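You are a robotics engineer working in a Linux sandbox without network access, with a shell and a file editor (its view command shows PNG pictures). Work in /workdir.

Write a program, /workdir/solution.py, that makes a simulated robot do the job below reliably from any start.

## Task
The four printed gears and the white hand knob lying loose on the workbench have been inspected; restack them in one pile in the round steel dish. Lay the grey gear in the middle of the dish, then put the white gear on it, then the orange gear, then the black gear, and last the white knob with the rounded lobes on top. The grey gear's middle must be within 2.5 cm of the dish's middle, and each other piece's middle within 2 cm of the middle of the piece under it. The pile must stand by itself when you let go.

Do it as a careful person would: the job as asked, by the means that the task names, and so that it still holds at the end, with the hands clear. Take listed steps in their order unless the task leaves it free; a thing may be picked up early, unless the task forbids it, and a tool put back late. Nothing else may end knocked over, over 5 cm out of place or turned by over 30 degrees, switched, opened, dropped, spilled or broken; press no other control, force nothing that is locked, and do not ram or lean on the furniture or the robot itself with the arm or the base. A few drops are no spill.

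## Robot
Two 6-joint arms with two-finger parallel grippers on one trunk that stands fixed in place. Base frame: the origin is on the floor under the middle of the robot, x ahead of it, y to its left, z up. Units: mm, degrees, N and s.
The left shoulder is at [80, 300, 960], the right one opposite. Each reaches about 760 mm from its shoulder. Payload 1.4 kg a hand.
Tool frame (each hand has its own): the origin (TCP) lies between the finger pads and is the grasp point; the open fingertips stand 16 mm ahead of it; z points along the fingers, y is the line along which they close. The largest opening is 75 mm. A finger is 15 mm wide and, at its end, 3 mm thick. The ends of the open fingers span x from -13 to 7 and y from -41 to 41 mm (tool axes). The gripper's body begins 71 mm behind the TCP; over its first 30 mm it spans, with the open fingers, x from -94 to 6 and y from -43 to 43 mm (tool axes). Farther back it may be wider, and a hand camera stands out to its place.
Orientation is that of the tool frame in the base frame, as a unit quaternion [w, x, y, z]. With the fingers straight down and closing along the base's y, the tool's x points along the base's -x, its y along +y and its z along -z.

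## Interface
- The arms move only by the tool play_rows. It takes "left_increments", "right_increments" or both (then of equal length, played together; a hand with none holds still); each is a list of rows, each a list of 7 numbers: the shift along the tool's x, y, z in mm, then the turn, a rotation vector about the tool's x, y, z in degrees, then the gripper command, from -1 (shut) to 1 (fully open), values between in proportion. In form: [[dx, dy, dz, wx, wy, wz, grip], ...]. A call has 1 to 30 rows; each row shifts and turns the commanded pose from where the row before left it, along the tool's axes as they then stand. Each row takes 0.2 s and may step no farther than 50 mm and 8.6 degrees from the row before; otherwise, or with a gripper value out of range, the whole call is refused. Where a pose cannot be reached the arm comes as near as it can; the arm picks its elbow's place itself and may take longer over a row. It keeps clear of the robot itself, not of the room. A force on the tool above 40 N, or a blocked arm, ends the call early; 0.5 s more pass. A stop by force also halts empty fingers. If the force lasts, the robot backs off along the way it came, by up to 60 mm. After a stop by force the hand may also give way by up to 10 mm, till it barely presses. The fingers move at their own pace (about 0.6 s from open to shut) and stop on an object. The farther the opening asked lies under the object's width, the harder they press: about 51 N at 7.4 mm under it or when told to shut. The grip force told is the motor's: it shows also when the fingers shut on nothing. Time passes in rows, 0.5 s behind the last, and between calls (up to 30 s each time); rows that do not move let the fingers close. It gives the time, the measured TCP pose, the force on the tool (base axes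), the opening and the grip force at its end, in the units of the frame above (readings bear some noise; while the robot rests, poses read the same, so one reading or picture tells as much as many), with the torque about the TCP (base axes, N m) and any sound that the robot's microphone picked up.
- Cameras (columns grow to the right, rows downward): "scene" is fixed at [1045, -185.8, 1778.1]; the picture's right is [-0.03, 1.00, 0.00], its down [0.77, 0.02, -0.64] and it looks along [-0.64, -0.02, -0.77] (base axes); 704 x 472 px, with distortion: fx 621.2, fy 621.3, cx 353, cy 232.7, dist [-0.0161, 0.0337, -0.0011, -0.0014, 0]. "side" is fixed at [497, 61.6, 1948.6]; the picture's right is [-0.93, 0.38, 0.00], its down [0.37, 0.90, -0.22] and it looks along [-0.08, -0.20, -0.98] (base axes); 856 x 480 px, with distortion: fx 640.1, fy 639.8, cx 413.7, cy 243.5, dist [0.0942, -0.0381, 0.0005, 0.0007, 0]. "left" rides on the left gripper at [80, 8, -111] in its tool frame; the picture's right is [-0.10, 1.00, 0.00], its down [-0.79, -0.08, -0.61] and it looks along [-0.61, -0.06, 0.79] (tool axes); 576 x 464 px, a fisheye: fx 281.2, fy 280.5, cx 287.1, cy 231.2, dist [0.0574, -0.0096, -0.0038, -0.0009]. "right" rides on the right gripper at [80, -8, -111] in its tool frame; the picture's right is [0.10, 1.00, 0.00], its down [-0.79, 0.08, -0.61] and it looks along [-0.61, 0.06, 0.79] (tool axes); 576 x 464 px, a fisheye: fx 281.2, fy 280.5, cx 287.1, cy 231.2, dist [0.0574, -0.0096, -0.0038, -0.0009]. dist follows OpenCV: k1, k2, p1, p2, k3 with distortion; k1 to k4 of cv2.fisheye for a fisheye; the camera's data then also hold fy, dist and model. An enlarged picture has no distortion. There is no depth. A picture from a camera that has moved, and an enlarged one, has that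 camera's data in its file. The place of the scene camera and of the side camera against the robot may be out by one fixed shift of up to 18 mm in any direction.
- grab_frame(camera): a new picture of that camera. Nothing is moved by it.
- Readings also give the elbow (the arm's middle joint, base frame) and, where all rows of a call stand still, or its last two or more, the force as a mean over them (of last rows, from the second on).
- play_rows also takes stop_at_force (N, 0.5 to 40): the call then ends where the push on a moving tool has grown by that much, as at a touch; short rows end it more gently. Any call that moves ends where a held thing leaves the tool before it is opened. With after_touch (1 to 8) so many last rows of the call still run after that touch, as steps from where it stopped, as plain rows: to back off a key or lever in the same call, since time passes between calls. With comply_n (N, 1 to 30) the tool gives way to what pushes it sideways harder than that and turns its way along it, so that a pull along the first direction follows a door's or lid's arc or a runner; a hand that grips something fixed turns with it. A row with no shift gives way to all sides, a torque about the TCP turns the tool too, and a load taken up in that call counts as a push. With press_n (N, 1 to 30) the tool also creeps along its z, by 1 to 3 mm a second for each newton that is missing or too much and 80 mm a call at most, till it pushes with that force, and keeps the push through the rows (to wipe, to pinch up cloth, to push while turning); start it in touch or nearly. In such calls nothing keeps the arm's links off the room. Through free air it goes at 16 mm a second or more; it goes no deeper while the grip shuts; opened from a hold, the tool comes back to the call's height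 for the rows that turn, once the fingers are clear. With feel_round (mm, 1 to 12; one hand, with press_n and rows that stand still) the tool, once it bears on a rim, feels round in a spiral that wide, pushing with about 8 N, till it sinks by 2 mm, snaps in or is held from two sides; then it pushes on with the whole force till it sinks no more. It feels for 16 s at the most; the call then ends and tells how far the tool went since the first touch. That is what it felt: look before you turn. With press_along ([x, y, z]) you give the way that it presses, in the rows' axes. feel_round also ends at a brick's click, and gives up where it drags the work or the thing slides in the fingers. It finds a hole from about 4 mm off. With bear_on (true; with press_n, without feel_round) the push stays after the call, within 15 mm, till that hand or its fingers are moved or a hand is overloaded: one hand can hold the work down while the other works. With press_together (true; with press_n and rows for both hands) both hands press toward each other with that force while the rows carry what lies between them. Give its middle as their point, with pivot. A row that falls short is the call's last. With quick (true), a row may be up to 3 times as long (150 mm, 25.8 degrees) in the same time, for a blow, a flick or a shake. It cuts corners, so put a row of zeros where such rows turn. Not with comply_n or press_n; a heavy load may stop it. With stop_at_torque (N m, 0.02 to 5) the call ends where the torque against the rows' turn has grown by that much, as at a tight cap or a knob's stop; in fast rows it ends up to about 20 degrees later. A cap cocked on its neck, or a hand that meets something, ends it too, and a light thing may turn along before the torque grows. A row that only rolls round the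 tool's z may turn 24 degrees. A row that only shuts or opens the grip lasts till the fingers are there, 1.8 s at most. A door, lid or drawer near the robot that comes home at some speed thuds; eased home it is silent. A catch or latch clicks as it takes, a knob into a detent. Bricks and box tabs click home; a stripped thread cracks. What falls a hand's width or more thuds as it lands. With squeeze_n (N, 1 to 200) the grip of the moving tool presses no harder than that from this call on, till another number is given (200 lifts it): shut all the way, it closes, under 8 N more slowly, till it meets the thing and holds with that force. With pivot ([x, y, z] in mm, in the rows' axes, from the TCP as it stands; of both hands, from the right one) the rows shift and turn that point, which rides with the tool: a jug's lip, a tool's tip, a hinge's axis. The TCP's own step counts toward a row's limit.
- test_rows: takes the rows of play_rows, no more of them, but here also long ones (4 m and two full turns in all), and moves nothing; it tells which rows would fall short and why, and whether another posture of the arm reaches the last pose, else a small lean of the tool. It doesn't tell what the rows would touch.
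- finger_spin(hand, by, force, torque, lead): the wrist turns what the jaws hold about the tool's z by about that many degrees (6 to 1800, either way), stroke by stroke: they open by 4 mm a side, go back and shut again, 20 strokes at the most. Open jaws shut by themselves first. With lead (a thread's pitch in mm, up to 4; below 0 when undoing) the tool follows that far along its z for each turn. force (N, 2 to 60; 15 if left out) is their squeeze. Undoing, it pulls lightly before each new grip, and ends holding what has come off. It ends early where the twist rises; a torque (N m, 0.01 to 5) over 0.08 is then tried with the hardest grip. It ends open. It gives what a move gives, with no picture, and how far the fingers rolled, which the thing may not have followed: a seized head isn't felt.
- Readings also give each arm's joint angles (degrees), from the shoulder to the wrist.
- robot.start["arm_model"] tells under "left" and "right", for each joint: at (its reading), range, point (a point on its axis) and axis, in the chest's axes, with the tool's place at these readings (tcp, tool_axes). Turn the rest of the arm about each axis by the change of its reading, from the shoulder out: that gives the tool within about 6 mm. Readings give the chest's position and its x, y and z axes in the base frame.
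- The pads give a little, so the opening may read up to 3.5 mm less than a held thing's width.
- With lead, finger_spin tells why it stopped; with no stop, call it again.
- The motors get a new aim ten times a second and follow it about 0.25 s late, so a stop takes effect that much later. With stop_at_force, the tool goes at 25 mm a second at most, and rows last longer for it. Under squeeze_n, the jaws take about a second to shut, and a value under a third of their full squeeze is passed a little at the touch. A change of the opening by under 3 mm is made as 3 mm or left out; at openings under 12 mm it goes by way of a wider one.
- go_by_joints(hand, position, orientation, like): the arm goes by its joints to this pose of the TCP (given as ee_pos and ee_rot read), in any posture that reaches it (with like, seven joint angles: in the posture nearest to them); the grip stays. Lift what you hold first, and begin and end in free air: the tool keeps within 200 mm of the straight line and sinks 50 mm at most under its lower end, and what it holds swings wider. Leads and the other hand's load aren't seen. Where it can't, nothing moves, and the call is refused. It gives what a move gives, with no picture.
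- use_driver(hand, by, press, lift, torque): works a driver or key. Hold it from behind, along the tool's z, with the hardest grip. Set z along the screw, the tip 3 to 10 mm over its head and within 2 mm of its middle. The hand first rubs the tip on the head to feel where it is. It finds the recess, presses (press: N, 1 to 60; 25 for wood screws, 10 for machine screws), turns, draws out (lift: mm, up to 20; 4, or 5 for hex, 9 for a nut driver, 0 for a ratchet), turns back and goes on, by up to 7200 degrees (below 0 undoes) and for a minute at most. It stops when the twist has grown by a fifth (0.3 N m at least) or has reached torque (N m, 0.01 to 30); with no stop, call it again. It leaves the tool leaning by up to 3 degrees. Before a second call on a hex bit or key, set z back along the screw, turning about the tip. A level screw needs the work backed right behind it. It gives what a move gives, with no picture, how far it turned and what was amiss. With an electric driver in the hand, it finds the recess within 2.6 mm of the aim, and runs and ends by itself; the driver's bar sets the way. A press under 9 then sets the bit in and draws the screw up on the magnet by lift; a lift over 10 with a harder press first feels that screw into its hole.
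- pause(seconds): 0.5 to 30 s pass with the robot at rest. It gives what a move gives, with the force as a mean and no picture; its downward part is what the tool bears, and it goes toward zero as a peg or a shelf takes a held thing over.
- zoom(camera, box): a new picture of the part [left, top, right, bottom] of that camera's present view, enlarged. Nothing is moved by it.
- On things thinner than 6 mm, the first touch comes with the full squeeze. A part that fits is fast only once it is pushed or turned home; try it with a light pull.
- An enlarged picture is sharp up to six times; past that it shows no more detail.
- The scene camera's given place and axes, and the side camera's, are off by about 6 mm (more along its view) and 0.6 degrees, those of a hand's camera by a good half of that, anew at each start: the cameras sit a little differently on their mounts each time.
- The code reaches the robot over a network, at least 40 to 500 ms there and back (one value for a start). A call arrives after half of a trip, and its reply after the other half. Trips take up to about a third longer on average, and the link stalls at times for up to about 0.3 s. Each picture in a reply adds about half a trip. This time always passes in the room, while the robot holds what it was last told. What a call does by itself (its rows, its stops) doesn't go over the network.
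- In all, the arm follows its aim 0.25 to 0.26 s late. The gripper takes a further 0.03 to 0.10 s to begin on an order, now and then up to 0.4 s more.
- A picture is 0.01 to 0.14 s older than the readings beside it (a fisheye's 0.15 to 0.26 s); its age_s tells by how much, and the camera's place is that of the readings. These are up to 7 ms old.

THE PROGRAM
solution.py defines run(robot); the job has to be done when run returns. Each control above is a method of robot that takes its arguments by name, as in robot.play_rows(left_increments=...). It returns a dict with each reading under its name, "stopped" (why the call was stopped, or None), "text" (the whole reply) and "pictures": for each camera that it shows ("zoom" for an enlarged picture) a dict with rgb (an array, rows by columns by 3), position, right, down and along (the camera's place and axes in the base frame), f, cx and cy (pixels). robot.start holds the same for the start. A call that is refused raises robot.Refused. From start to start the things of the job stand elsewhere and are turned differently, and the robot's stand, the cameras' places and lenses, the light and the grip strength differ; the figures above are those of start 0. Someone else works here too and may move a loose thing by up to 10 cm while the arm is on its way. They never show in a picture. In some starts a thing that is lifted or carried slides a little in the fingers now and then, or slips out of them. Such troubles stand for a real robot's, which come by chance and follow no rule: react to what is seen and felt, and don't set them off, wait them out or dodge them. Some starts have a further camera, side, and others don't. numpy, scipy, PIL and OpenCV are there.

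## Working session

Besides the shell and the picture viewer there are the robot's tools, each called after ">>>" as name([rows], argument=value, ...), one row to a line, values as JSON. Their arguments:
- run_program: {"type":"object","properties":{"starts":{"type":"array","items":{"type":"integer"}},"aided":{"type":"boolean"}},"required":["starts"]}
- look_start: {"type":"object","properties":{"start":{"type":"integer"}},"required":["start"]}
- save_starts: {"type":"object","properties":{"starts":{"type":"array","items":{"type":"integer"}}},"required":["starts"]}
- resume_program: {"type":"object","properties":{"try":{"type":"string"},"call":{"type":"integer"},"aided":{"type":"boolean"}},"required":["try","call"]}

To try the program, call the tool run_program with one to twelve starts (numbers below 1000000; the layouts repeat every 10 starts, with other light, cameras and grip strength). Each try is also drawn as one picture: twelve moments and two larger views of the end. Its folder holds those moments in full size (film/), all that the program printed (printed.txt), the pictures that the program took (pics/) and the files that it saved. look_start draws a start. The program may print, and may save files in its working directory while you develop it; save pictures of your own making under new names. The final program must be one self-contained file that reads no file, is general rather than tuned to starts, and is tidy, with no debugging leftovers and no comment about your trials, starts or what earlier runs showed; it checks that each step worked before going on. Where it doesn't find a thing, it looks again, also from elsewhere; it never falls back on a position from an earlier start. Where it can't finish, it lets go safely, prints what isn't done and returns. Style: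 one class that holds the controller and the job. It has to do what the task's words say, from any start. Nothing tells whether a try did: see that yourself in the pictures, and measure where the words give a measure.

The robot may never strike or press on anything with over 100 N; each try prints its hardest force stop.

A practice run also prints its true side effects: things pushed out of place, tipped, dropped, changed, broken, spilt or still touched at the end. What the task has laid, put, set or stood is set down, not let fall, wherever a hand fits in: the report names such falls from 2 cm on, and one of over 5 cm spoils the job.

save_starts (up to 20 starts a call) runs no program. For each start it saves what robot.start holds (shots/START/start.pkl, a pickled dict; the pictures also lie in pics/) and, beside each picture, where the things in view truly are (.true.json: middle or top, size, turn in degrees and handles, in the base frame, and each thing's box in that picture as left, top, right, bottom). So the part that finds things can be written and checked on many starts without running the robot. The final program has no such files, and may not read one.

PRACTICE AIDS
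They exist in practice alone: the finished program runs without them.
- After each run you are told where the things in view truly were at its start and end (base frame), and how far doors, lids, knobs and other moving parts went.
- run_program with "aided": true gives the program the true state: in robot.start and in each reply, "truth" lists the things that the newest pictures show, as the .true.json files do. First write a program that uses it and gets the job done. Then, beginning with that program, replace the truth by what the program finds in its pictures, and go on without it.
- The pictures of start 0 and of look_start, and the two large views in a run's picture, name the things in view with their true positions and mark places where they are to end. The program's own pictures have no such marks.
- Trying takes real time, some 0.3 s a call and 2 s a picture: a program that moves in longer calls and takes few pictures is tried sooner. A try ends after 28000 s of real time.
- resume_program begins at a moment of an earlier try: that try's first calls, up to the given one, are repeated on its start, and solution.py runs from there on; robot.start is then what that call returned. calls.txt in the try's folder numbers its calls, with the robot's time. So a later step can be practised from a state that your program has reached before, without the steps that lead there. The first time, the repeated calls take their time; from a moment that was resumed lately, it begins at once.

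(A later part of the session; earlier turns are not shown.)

```bash
cd /workdir && ls && wc -l src/*.py && cat src/n_ctl.py
```

```text
build.sh
ed.py
exp1.py
exp2.py
exp3.py
exp4.py
exp_base.py
kin.py
lib.py
mont.py
mounts.pkl
pics
rect.py
runs
shots
show.py
solution.py
src
start0
t1.py
t10.py
t10b.py
t11.py
t12.py
t13.py
t14.py
t15.py
t16.py
t2.py
t3.py
t4.py
t5.py
t6.py
t7.out
t7.py
t8.py
t9.py
v
  102 src/a_geom.py
   77 src/b_cam.py
  124 src/c_shape.py
  168 src/d_fit.py
   68 src/e_kin.py
   78 src/f_plan.py
  637 src/n_ctl.py
   40 src/z_dbg.py
 1294 total
# ---------------------------------------------------------------- the robot and the job

class GearStacker:
    """Keeps a map of the things in the scene camera's frame, and locates each hand in that map by what
    its own camera sees. A step that fails raises RuntimeError, and the job goes on from a fresh survey."""

    def __init__(self, robot):
        self.robot, self.reading = robot, robot.start
        self.cameras = {name: np.zeros(3) for name in ("scene", "side") if name in robot.start["pictures"]}
        self.arms = [self.make_arm("left", 1), self.make_arm("right", -1)]
        self.poses = {}
        self.pile = []
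        self.bench_spots = []

    def make_arm(self, name, side):
        start = self.robot.start
        chest = make_pose(start["chest position"], np.array(start["chest axes"]).T)
        arm = SimpleNamespace(name=name, side=side, linkage=make_linkage(start["arm_model"][name], chest),
                              shift=np.zeros(3), twist=np.eye(4), opening=FULL_GAP,
                              load=None, in_hand=None, origin=None, mount_support=0.0, parked=False)
        arm.command = self.read_pose(arm)
        picture = start["pictures"][name]
        arm.mount = inverse(arm.command) @ make_pose(picture["position"], camera_axes(picture).T)
        return arm

    # ---- readings

    def read_pose(self, arm):
        w, x, y, z = self.reading[f"{arm.name}_ee_rot"]
        return make_pose(self.reading[f"{arm.name}_ee_pos"], Rotation.from_quat([x, y, z, w]).as_matrix())

    def tool(self, arm):
        return self.as_mapped(arm, self.read_pose(arm))

    @staticmethod
    def as_mapped(arm, read):
        """The tool's pose in the map when the arm reads a pose."""
        return shifted(read @ arm.twist, arm.shift)

    @staticmethod
    def as_read(arm, tool):
        """The pose that the arm reads when its tool is at a pose of the map."""
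        return shifted(tool, -arm.shift) @ inverse(arm.twist)

    def gap(self, arm):
        return self.reading[f"{arm.name}_finger_gap"]

    def obstacles(self, *leave_out):
        tubes = [obstacle(SHAPES[name], pose) for name, pose in self.poses.items() if name not in leave_out]
        return np.array(tubes).reshape(-1, 5)

    @staticmethod
    def bulk(arm):
        """Points on the hand and on what it holds, in the tool frame."""
        if not arm.load:
            return hand_points(arm.side, arm.opening)
        shape = SHAPES[arm.load]
        return np.vstack([hand_points(arm.side, 2 * shape.hub_radius), apply(arm.in_hand, shape.edges[::6, :3])])

    # ---- moving

    def play(self, arm, commands, rest=0):
        """Leads the commanded pose through some poses that lie no more than a row apart."""
        commands = list(commands)
        commands += [commands[-1] if commands else arm.command] * rest
        grip = 2 * arm.opening / FULL_GAP - 1
        arm.parked = False
        for first in range(0, len(commands), 30):
            chain = [arm.command] + commands[first:first + 30]
            steps = [inverse(a) @ b for a, b in zip(chain, chain[1:])]
            rows = [np.r_[step[:3, 3], turn_vector(step[:3, :3]), grip].tolist() for step in steps]
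            self.reading = self.robot.play_rows(**{f"{arm.name}_increments": rows})
            if self.reading["stopped"]:
                arm.command = self.read_pose(arm)
                raise RuntimeError(f"the {arm.name} arm stopped: {self.reading['stopped']}")
            arm.command = chain[-1]

    def set_opening(self, arm, opening):
        arm.opening = opening
        self.play(arm, [], rest=1)

    def reachable(self, arm, pose, spare):
        return self.as_mapped(arm, within_reach(arm.linkage, self.as_read(arm, pose), spare))

    def move(self, arm, *waypoints, pace=18.0):
        """Goes straight from one pose of the map to the next, at `pace` mm a row, easing in and out."""
        chain = [arm.command] + [within_reach(arm.linkage, self.as_read(arm, pose)) for pose in waypoints]
        errors = np.array([pose_error(a, b) for a, b in zip(chain, chain[1:])])
        swings = abs(np.diff([joint_angles(arm.linkage, pose)[0] for pose in chain], axis=0)).max(1)
        rows = np.max([np.linalg.norm(errors[:, :3], axis=1) / pace, np.linalg.norm(errors[:, 3:], axis=1) / 4, swings / 4], 0)
        marks = np.r_[0, np.cumsum(rows + 1e-6)]
        eased = np.sin(np.linspace(0, np.pi / 2, int(marks[-1]) + 3)[1:]) ** 2
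        places = np.interp(marks[-1] * eased, marks, range(len(chain)))
        legs = np.minimum(places.astype(int), len(rows) - 1)
        self.play(arm, [within_reach(arm.linkage, blend(chain[leg], chain[leg + 1], place - leg))
                        for leg, place in zip(legs, places)])

    def travel(self, arm, goal, margin=25.0):
        """Goes to a pose, or as low over it as is safe, rising over whatever is in the way."""
        start, bulk, obstacles = self.tool(arm), self.bulk(arm), self.obstacles()
        error = pose_error(start, goal)
        length = np.linalg.norm(error[:2]) + 2.5 * np.linalg.norm(error[3:])
        floor = BENCH + 15 + (DISH.height if length > 60 else 0)
        shares = np.linspace(0, 1, int(length / 12) + 2)
        path = [blend(start, goal, share) for share in shares]
        for _ in range(2):
            clouds = [apply(pose, bulk) for pose in path]
            lifts = np.array([max(lift_to_clear(cloud, obstacles, margin), floor - cloud[:, 2].min()) for cloud in clouds])
            lifts = (lifts - 1.2 * length * abs(shares[:, None] - shares)).max(1)
            path = [self.reachable(arm, shifted(pose, lift * UP), 7.0) for pose, lift in zip(path, lifts)]
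        self.move(arm, *path)

    def nudge(self, arm, error):
        """Changes the tool's pose by a little (mm and degrees, base axes) without the shoulder joint."""
        angles = joint_angles(arm.linkage, arm.command)[0]
        count = int(max(np.linalg.norm(error[:3]) / 6, np.linalg.norm(error[:2]) / 3, np.linalg.norm(error[3:]) / 2)) + 1
        commands = []
        for _ in range(count):
            angles = angles + np.clip(fine_step(arm.linkage, angles, error / count), -3, 3)
            commands.append(within_reach(arm.linkage, tool_pose(arm.linkage, angles)))
            angles = joint_angles(arm.linkage, commands[-1])[0]
        self.play(arm, commands)

    def align(self, arm, goal):
        """Nudges the tool until it stands at a pose in free air."""
        for _ in range(8):
            tool = self.tool(arm)
            error = pose_error(tool, goal)
            roll = error[3:] @ np.cross(tool[:3, 1], UP)
            if np.linalg.norm(error[:2]) < 1.5 and abs(error[2]) < 6 and abs(roll) < 1:
                return
            self.nudge(arm, error * [1, 1, 0.6, 1, 1, 1])

    def lower(self, arm, goal):
        """Nudges the tool down to a position, or until something has clearly held it back."""
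        held_back = 0.0
        for _ in range(16):
            before = self.tool(arm)[:3, 3]
            left = before[2] - goal[2]
            if left < 0.6 + 0.15 * held_back or held_back > 14:
                return
            step = max(0.5 * left, min(left + 0.7, 3.0))
            self.nudge(arm, np.r_[0.8 * (goal - before)[:2], -step, 0, 0, 0])
            held_back = max(0.0, held_back + step + self.tool(arm)[2, 3] - before[2])

    def rise(self, arm, height):
        """Nudges the tool straight up by at least that height."""
        goal = self.tool(arm)[2, 3] + height
        for _ in range(4):
            left = goal - self.tool(arm)[2, 3]
            if left > 0:
                self.nudge(arm, np.r_[0, 0, left + 7, 0, 0, 0])

    def park(self, arm, choice=0):
        """Draws an arm back to where it hides the least from the scene camera."""
        eye = np.asarray(self.robot.start["pictures"]["scene"]["position"], float)
        watched = np.array([pose[:3, 3] for pose in self.poses.values()] or TILES[abs(TILES[:, 1]) < TILE])
        options = []
        for heading in arm.side * np.array([35.0, 55.0, 75.0]):
            pose = make_pose(arm.linkage.column + turn([0, 0, heading]) @ [270, 0, 70], tool_rotation(heading, 15))
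            options.append((-min(sight_gaps(arm_balls(arm.linkage, pose), watched, eye).min(), 110), pose))
        self.travel(arm, sorted(options, key=lambda option: option[0])[choice % len(options)][1], margin=35)
        arm.parked = True

    # ---- pictures

    def placed(self, camera, picture):
        """A picture with its camera's place and axes as they stand in the map."""
        if camera in self.cameras:
            return dict(picture, position=picture["position"] + self.cameras[camera])
        arm = next(arm for arm in self.arms if arm.name == camera)
        right, down, along, position = (self.tool(arm) @ arm.mount)[:3].T
        return dict(picture, position=position, right=right, down=down, along=along)

    def overview(self, camera):
        return self.placed(camera, self.robot.grab_frame(camera=camera)["pictures"][camera])

    def close_up(self, camera, centres, radius):
        """An enlarged picture of what lies within a radius of some points."""
        lens = self.placed(camera, self.robot.start["pictures"][camera])
        ball = radius * unit(np.array(list(itertools.product((-1, 0, 1), repeat=3)), float))
        pixels = project(lens, (np.reshape(centres, (-1, 1, 3)) + ball).reshape(-1, 3))
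        size = np.array(lens["rgb"].shape[1::-1])
        low = np.clip(pixels.min(0), 0, size - 40)
        high = np.clip(pixels.max(0), low + 40, size)
        reply = self.robot.zoom(camera=camera, box=np.r_[low, high].astype(int).tolist())
        return self.placed(camera, reply["pictures"]["zoom"])

    def screens(self, name, arm=None):
        """A test for which points of a thing are hidden from an arm's camera, or else from a fixed one."""
        bodies = [(SHAPES[other], pose) for other, pose in self.poses.items() if other != name]
        if arm and arm.load not in (None, name):
            bodies.append((SHAPES[arm.load], self.tool(arm) @ arm.in_hand))
        balls = np.vstack([arm_balls(each.linkage, self.read_pose(each)) + each.shift for each in self.arms])
        tool = self.tool(arm) if arm else None

        def hide(points, eye):
            if not len(points):
                return np.zeros(0, bool)
            hidden = hidden_by_fingers(tool, self.gap(arm), points, eye) if arm else sight_gaps(balls, points, eye) < 35
            for shape, pose in bodies:
                if sight_gaps(middle(shape, pose)[None], points, eye).min() < shape.radius + 8:
                    hidden |= hidden_by(shape, pose, points, eye)
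            return hidden
        return hide

    # ---- finding things with the fixed cameras

    def find_on_bench(self, camera, name, guess, reach):
        """Looks closely for a thing that stands on the bench near a guess. Returns its pose or None."""
        shape = SHAPES[name]
        picture = self.close_up(camera, middle(shape, guess), shape.radius + reach + 30)
        pose, support = fit_shape(picture, shape, guess, reach, hide=self.screens(name), slack=[30, 30, 5, 1, 1, 30])
        self.note("bench", name, picture, pose, support)
        if support < 0.36:
            return None
        pose = turned(pose, turn_between(pose[:3, 2], UP))
        on_bench, in_dish = (at_height(pose, shape, picture["position"], level + shape.height / 2)
                             for level in (BENCH, BENCH + DISH.floor))
        if shape is not DISH and "dish" in self.poses and level_distance(in_dish, self.poses["dish"]) < DISH.wall:
            return in_dish
        self.bench_spots.append(on_bench[:2, 3])
        return on_bench

    def is_known(self, pose, eye):
        """Whether the line of sight to a pose leads to a piece that is in the map already."""
        middles = [middle(SHAPES[name], self.poses[name]) for name in ORDER if name in self.poses]
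< truncated lines 295-422 >
...         cost = self.awkwardness(arm, tool, bulk, obstacles, care) + (offset / 70) ** 2
                best = min(best, (cost, tool), key=FIRST)
        return best

    def grip_options(self, name, pose, care=1.0, leave_out=()):
        """For each arm and lean, the best (cost, tool pose) for holding a piece at a pose by its hub."""
        shape, frame, obstacles = SHAPES[name], unspun(pose), self.obstacles(name, *leave_out)
        return {(arm.name, lean): self.best_heading(
            arm, frame[:3, 3], lambda heading: frame @ hub_grip(shape, heading, lean),
            hand_points(arm.side, 2 * shape.hub_radius + 18), obstacles, care) for arm in self.arms for lean in LEANS}

    def stacking_costs(self, name):
        """For each arm and lean, the cost of putting a piece on the pile with that grip."""
        options = self.grip_options(name, make_pose(self.pile_top()[1]), 2.0, self.pile)
        return {key: cost + ((key[1] - 24) / 40) ** 2 for key, (cost, _) in options.items()}

    def plan_grip(self, name, arms):
        """The cost of taking a piece, with the arm and tool pose that suit both that and the pile."""
        taking, stacking = self.grip_options(name, self.poses[name]), self.stacking_costs(name)
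        regrip = min(stacking.values()) + REGRIP_COST
        arm, lean = min(itertools.product(arms, LEANS), key=lambda choice: (
            taking[choice[0].name, choice[1]][0] + min(stacking[choice[0].name, choice[1]], regrip + 3)))
        return taking[arm.name, lean][0], arm, taking[arm.name, lean][1]

    def plan_release(self, arm, spot, care=1.0):
        """The best (cost, tool pose) that stands the held piece level at a spot."""
        level = inverse(arm.in_hand)
        under = [name for name in self.pile if level_distance(self.poses[name], make_pose(spot)) < 30]
        return self.best_heading(
            arm, spot, lambda heading: make_pose(spot, turn([0, 0, heading - heading_of(level)])) @ level,
            hand_points(arm.side, 40), self.obstacles(*under), care)

    def free_spots(self, name):
        """Spots with room for a piece, between the places where things were seen to stand on the bench."""
        hull = cv2.convexHull(np.array(self.bench_spots, np.float32))
        grid = itertools.product(*(np.arange(low, high, 25.0) for low, high in zip(hull.min(0)[0], hull.max(0)[0])))
        solid = self.obstacles(name)
        solid[:, 2] = -np.inf
        spots = np.array([(x, y, BENCH) for x, y in grid if cv2.pointPolygonTest(hull, (x, y), True) > -10]).reshape(-1, 3)
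        return spots[obstacle_gaps(spots, solid)[0].min(1) > SHAPES[name].radius + 14]

    def handiest(self, name, spots, cost_of):
        """Of some spots, each with a cost of bringing a piece there, the one from which it is stacked
        most easily. Returns the whole cost and the spot."""
        stacking, best = self.stacking_costs(name), (np.inf, None)
        for cost, spot in sorted(((cost_of(spot), spot) for spot in spots), key=FIRST):
            if cost + min(stacking.values()) + 0.5 < best[0] and cost < IMPOSSIBLE:
                taking = self.grip_options(name, make_pose(spot))
                best = min(best, (cost + min(taking[key][0] + stacking[key] for key in taking), spot), key=FIRST)
        return best

    def plan_press(self, name, arms):
        """The best (cost, arm, tool pose) for pressing shut fingertips on the hub of a far piece."""
        top, obstacles, options = apply(self.poses[name], SHAPES[name].height * UP), self.obstacles(name), []
        for arm, lean, roll in itertools.product(arms, (40, 50, 56, 60, 64, 67, 70), (-80, -55, 55, 80)):
            cost, tool = self.best_heading(arm, top, lambda heading: hub_press(top, heading, lean, roll),
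                                           hand_points(arm.side, 0), obstacles)
            options.append((cost, arm, tool))
        return min(options, key=FIRST)

    def plan_slide(self, name, arm, press):
        """The spot to which a piece is best slid with the tool pressed on it, or None."""
        start, bulk, obstacles = self.poses[name][:3, 3], hand_points(arm.side, 0), self.obstacles(name)

        def cost_of(spot):
            way = np.outer(np.linspace(0.2, 1, 5), (spot - start) * [1, 1, 0])
            if obstacle_gaps(start + way, obstacles)[0].min() < SHAPES[name].radius + 4:
                return np.inf
            return np.linalg.norm(way[-1]) / 50 + max(
                self.awkwardness(arm, shifted(press, shift), bulk, obstacles, 0.0) for shift in way)
        spots = [spot for spot in self.free_spots(name) if 20 < np.linalg.norm(spot - start) < 180]
        return self.handiest(name, spots, cost_of)[1]

    def pile_top(self):
        """The thing that the next piece goes on, and the spot where its foot goes."""
        name = self.pile[-1] if self.pile else "dish"
        return name, apply(self.poses[name], (SHAPES[name].height if self.pile else DISH.floor) * UP)

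    # ---- taking a piece

    def visit(self, arm, name, pose):
        """Brings the open hand to a pose over a piece, and finds out from there where it is."""
        for other in self.arms:
            if other is not arm and not other.parked:
                self.park(other)
        arm.opening = FULL_GAP
        self.travel(arm, pose, margin=30)
        self.locate(arm, self.calibrate(arm, self.hand_picture(arm, name, 75)), name, 36)

    def draw_near(self, name):
        """Slides a piece that cannot be gripped where it is to a better spot, with a fingertip on its hub."""
        _, arm, press = self.plan_press(name, self.arms)
        self.visit(arm, name, shifted(press, 50 * UP))
        cost, _, press = self.plan_press(name, [arm])
        self.note("plan", name, None, press, cost)
        spot = self.plan_slide(name, arm, press) if cost < 5 * IMPOSSIBLE else None
        if spot is None:
            raise RuntimeError(f"the {name} is out of reach")
        arm.opening = 0.0
        self.travel(arm, shifted(press, 30 * UP), margin=12)
        self.move(arm, shifted(press, 18 * UP))
        self.locate(arm, self.hand_picture(arm, name), name, 12)
        aim = shifted(press, pose_error(self.tool(arm), press)[:3] * [1, 1, 0])
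        for _ in range(5):
            self.move(arm, aim, pace=5)
            aim = shifted(aim, -5 * UP)
            if self.tool(arm)[2, 3] < press[2, 3] + 2:
                break
        slide = (spot - self.poses[name][:3, 3]) * [1, 1, 0]
        self.note("slide", name, None, make_pose(slide), 0)
        self.move(arm, aim, shifted(aim, slide), pace=5)
        self.poses[name] = shifted(self.poses[name], slide)
        self.move(arm, shifted(press, slide + 40 * UP))

    def reach_hub(self, arm, name):
        """Lowers the open fingers onto a piece's face, either side of its hub. Tells whether they are there."""
        shape, frame = SHAPES[name], unspun(self.poses[name])
        tool = inverse(frame) @ self.tool(arm)
        grip = frame @ hub_grip(shape, heading_of(tool), angle_between(tool[:3, 2], -UP))
        self.align(arm, shifted(grip, (shape.height - shape.body_top + 6) * UP))
        self.lower(arm, grip[:3, 3])
        self.locate(arm, self.hand_picture(arm, name), name, 8)
        in_hand = inverse(self.tool(arm)) @ self.poses[name]
        self.note("grip", name, None, in_hand, hub_share(shape, in_hand))
        return hub_share(shape, in_hand) >= 0.7 and abs(apply(in_hand, shape.height * UP)[1]) < 4

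    def pick(self, name):
        """Takes a piece by its hub and lifts it. Returns the arm, or None if it cannot be gripped there."""
        shape = SHAPES[name]
        hub = shape.height - shape.body_top
        cost, arm, grip = self.plan_grip(name, self.arms)
        self.note("plan", name, None, grip, cost)
        if cost < 4 * IMPOSSIBLE:
            self.visit(arm, name, shifted(grip, 55 * UP))
            cost, _, grip = self.plan_grip(name, [arm])
            self.note("plan", name, None, grip, cost)
        if cost > IMPOSSIBLE / 2:
            return None
        arm.opening = 2 * shape.hub_radius + 18
        self.travel(arm, shifted(grip, (hub + 26) * UP), margin=12)
        self.move(arm, shifted(grip, (hub + 12) * UP))
        self.locate(arm, self.hand_picture(arm, name), name, 12)
        for _ in range(4):
            if self.reach_hub(arm, name):
                self.set_opening(arm, 0.0)
                if abs(self.gap(arm) - 2 * shape.hub_radius + 1) < 3:
                    arm.load, arm.origin = name, self.poses[name][:3, 3]
                    arm.in_hand = inverse(self.tool(arm)) @ self.poses.pop(name)
                    self.rise(arm, 6)
                    self.inspect_load(arm, self.hand_picture(arm))
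                    return arm
                self.set_opening(arm, 2 * shape.hub_radius + 18)
            self.rise(arm, hub)
        raise RuntimeError(f"the fingers did not get round the hub of the {name}")

    # ---- setting a piece down

    def bring_over(self, arm, spot, height):
        """Nudges the held piece to stand level at a height over a spot."""
        held = self.tool(arm) @ arm.in_hand
        rotation = turn_between(held[:3, 2], UP)
        self.align(arm, turned(shifted(self.tool(arm), spot + height * UP - held[:3, 3]), rotation))

    def set_on(self, arm, spot):
        self.lower(arm, self.tool(arm)[:3, 3] + spot - (self.tool(arm) @ arm.in_hand)[:3, 3])

    def let_go(self, arm, level):
        """Frees the piece that now stands on a level. The fingers open wide only when off its face."""
        shape, held = SHAPES[arm.load], self.tool(arm) @ arm.in_hand
        self.poses[arm.load] = make_pose([*held[:2, 3], level], turn_between(held[:3, 2], UP) @ held[:3, :3])
        arm.load = None
        self.set_opening(arm, 2 * shape.hub_radius + 4)
        self.rise(arm, 3)
        arm.opening += 14
        self.rise(arm, max(1.0, level + shape.height + 22 - self.tool(arm)[2, 3]))

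    def set_aside(self, arm, spot):
        """Sets the held piece down on a free spot."""
        goal = self.plan_release(arm, spot)[1]
        self.travel(arm, shifted(goal, 30 * UP))
        self.move(arm, shifted(goal, 20 * UP))
        self.bring_over(arm, spot, 12)
        self.set_on(arm, spot - 10 * UP)
        self.let_go(arm, spot[2])

    def look_down(self, arm, base, reach):
        """Measures both the held piece and the thing that it goes on. Returns the piece's pose."""
        self.inspect_load(arm, self.locate(arm, self.hand_picture(arm, base, 45 + reach), base, reach))
        return self.tool(arm) @ arm.in_hand

    def seat(self, arm):
        """Stands the held piece on the pile, and returns once it is seen to rest there, centred and level."""
        base, spot = self.pile_top()
        self.travel(arm, shifted(self.plan_release(arm, spot, 2.0)[1], 32 * UP))
        self.look_down(arm, base, 30)
        for attempt in range(6):
            if attempt % 2 == 0:
                goal = self.plan_release(arm, spot, 2.0)[1]
                self.travel(arm, shifted(goal, 24 * UP), margin=12)
                self.move(arm, shifted(goal, 18 * UP))
                self.look_down(arm, base, 10)
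            self.bring_over(arm, spot, 10)
            self.set_on(arm, spot)
            held = self.look_down(arm, base, 8)
            offset, gap = np.linalg.norm(held[:2, 3] - spot[:2]), held[2, 3] - spot[2]
            self.note("down", arm.load, None, shifted(held, -spot), angle_between(held[:3, 2], UP))
            leeway = (1 + attempt / 5) * (1 if self.pile else 2)
            if offset < 2.2 * leeway and gap < 1.0 * leeway and angle_between(held[:3, 2], UP) < 3 * leeway:
                return
            self.rise(arm, 5)
        raise RuntimeError(f"the {arm.load} did not come to rest on the {base}")

    def stack(self, arm):
        """Puts the held piece on the pile. Returns how far it then stands from the middle of what is under it."""
        name, (base, spot) = arm.load, self.pile_top()
        self.seat(arm)
        self.pile.append(name)
        self.let_go(arm, spot[2])
        picture = self.locate(arm, self.hand_picture(arm, base, 62), name, 10)
        seen, support = fit_shape(picture, SHAPES[base], self.poses[base], 10, hide=self.screens(base, arm),
                                  slack=[30, 30, 1, 0.3, 0.3, 30])
        self.note("under", base, picture, seen, support)
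        if support > 0.28:
            self.poses[name] = shifted(self.poses[name], (self.poses[base] - seen)[:3, 3] * [1, 1, 0])
        return level_distance(self.poses[name], self.poses[base])

    # ---- the job

    def advance(self):
        """Takes the next piece a step further: nearer, to a spot for a better grip, or onto the pile."""
        name = ORDER[len(self.pile)]
        arm = next((arm for arm in self.arms if arm.load), None) or self.pick(name)
        if arm is None:
            self.draw_near(name)
            return
        direct = self.plan_release(arm, self.pile_top()[1], 2.0)[0]
        self.note("direct", name, None, np.eye(4), direct)
        if direct > min(self.stacking_costs(name).values()) + REGRIP_COST:
            cost, spot = self.handiest(name, self.free_spots(name), lambda spot: self.plan_release(arm, spot)[0])
            self.note("relay", name, None, make_pose(spot), cost)
            if cost < direct:
                self.set_aside(arm, spot)
                return
        if direct > 2 * IMPOSSIBLE:
            raise RuntimeError("the pile is out of reach")
        if self.stack(arm) > (6 if len(self.pile) > 1 else 15):
            self.pile.pop()

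    def recover(self):
        """After a setback: forgets a piece that is no longer in the fingers, and lifts the hands clear."""
        for arm in self.arms:
            if not arm.parked:
                self.reading = self.robot.pause(seconds=1.0)
                if arm.load and self.gap(arm) < 8:
                    print(f"The {arm.load} slipped out of the fingers.")
                    arm.load = None
                self.move(arm, shifted(self.tool(arm), 25 * UP))

    def note(self, *args):
        pass

    def run(self):
        for arm in self.arms:
            tool = self.tool(arm)
            self.move(arm, shifted(tool, max(0.0, BENCH + 95 - tool[2, 3]) * UP))
        steps = iter(range(25))
        for attempt in range(4):
            try:
                if attempt:
                    self.recover()
                self.survey()
                while len(self.pile) < len(ORDER) and next(steps, None) is not None:
                    self.advance()
                    if len(self.pile) == len(ORDER):
                        self.survey()
                break
            except (RuntimeError, self.robot.Refused) as setback:
                print(f"Setback: {setback}.")
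                self.note("setback", None, None, None, 0)


def run(robot):
    GearStacker(robot).run()
```

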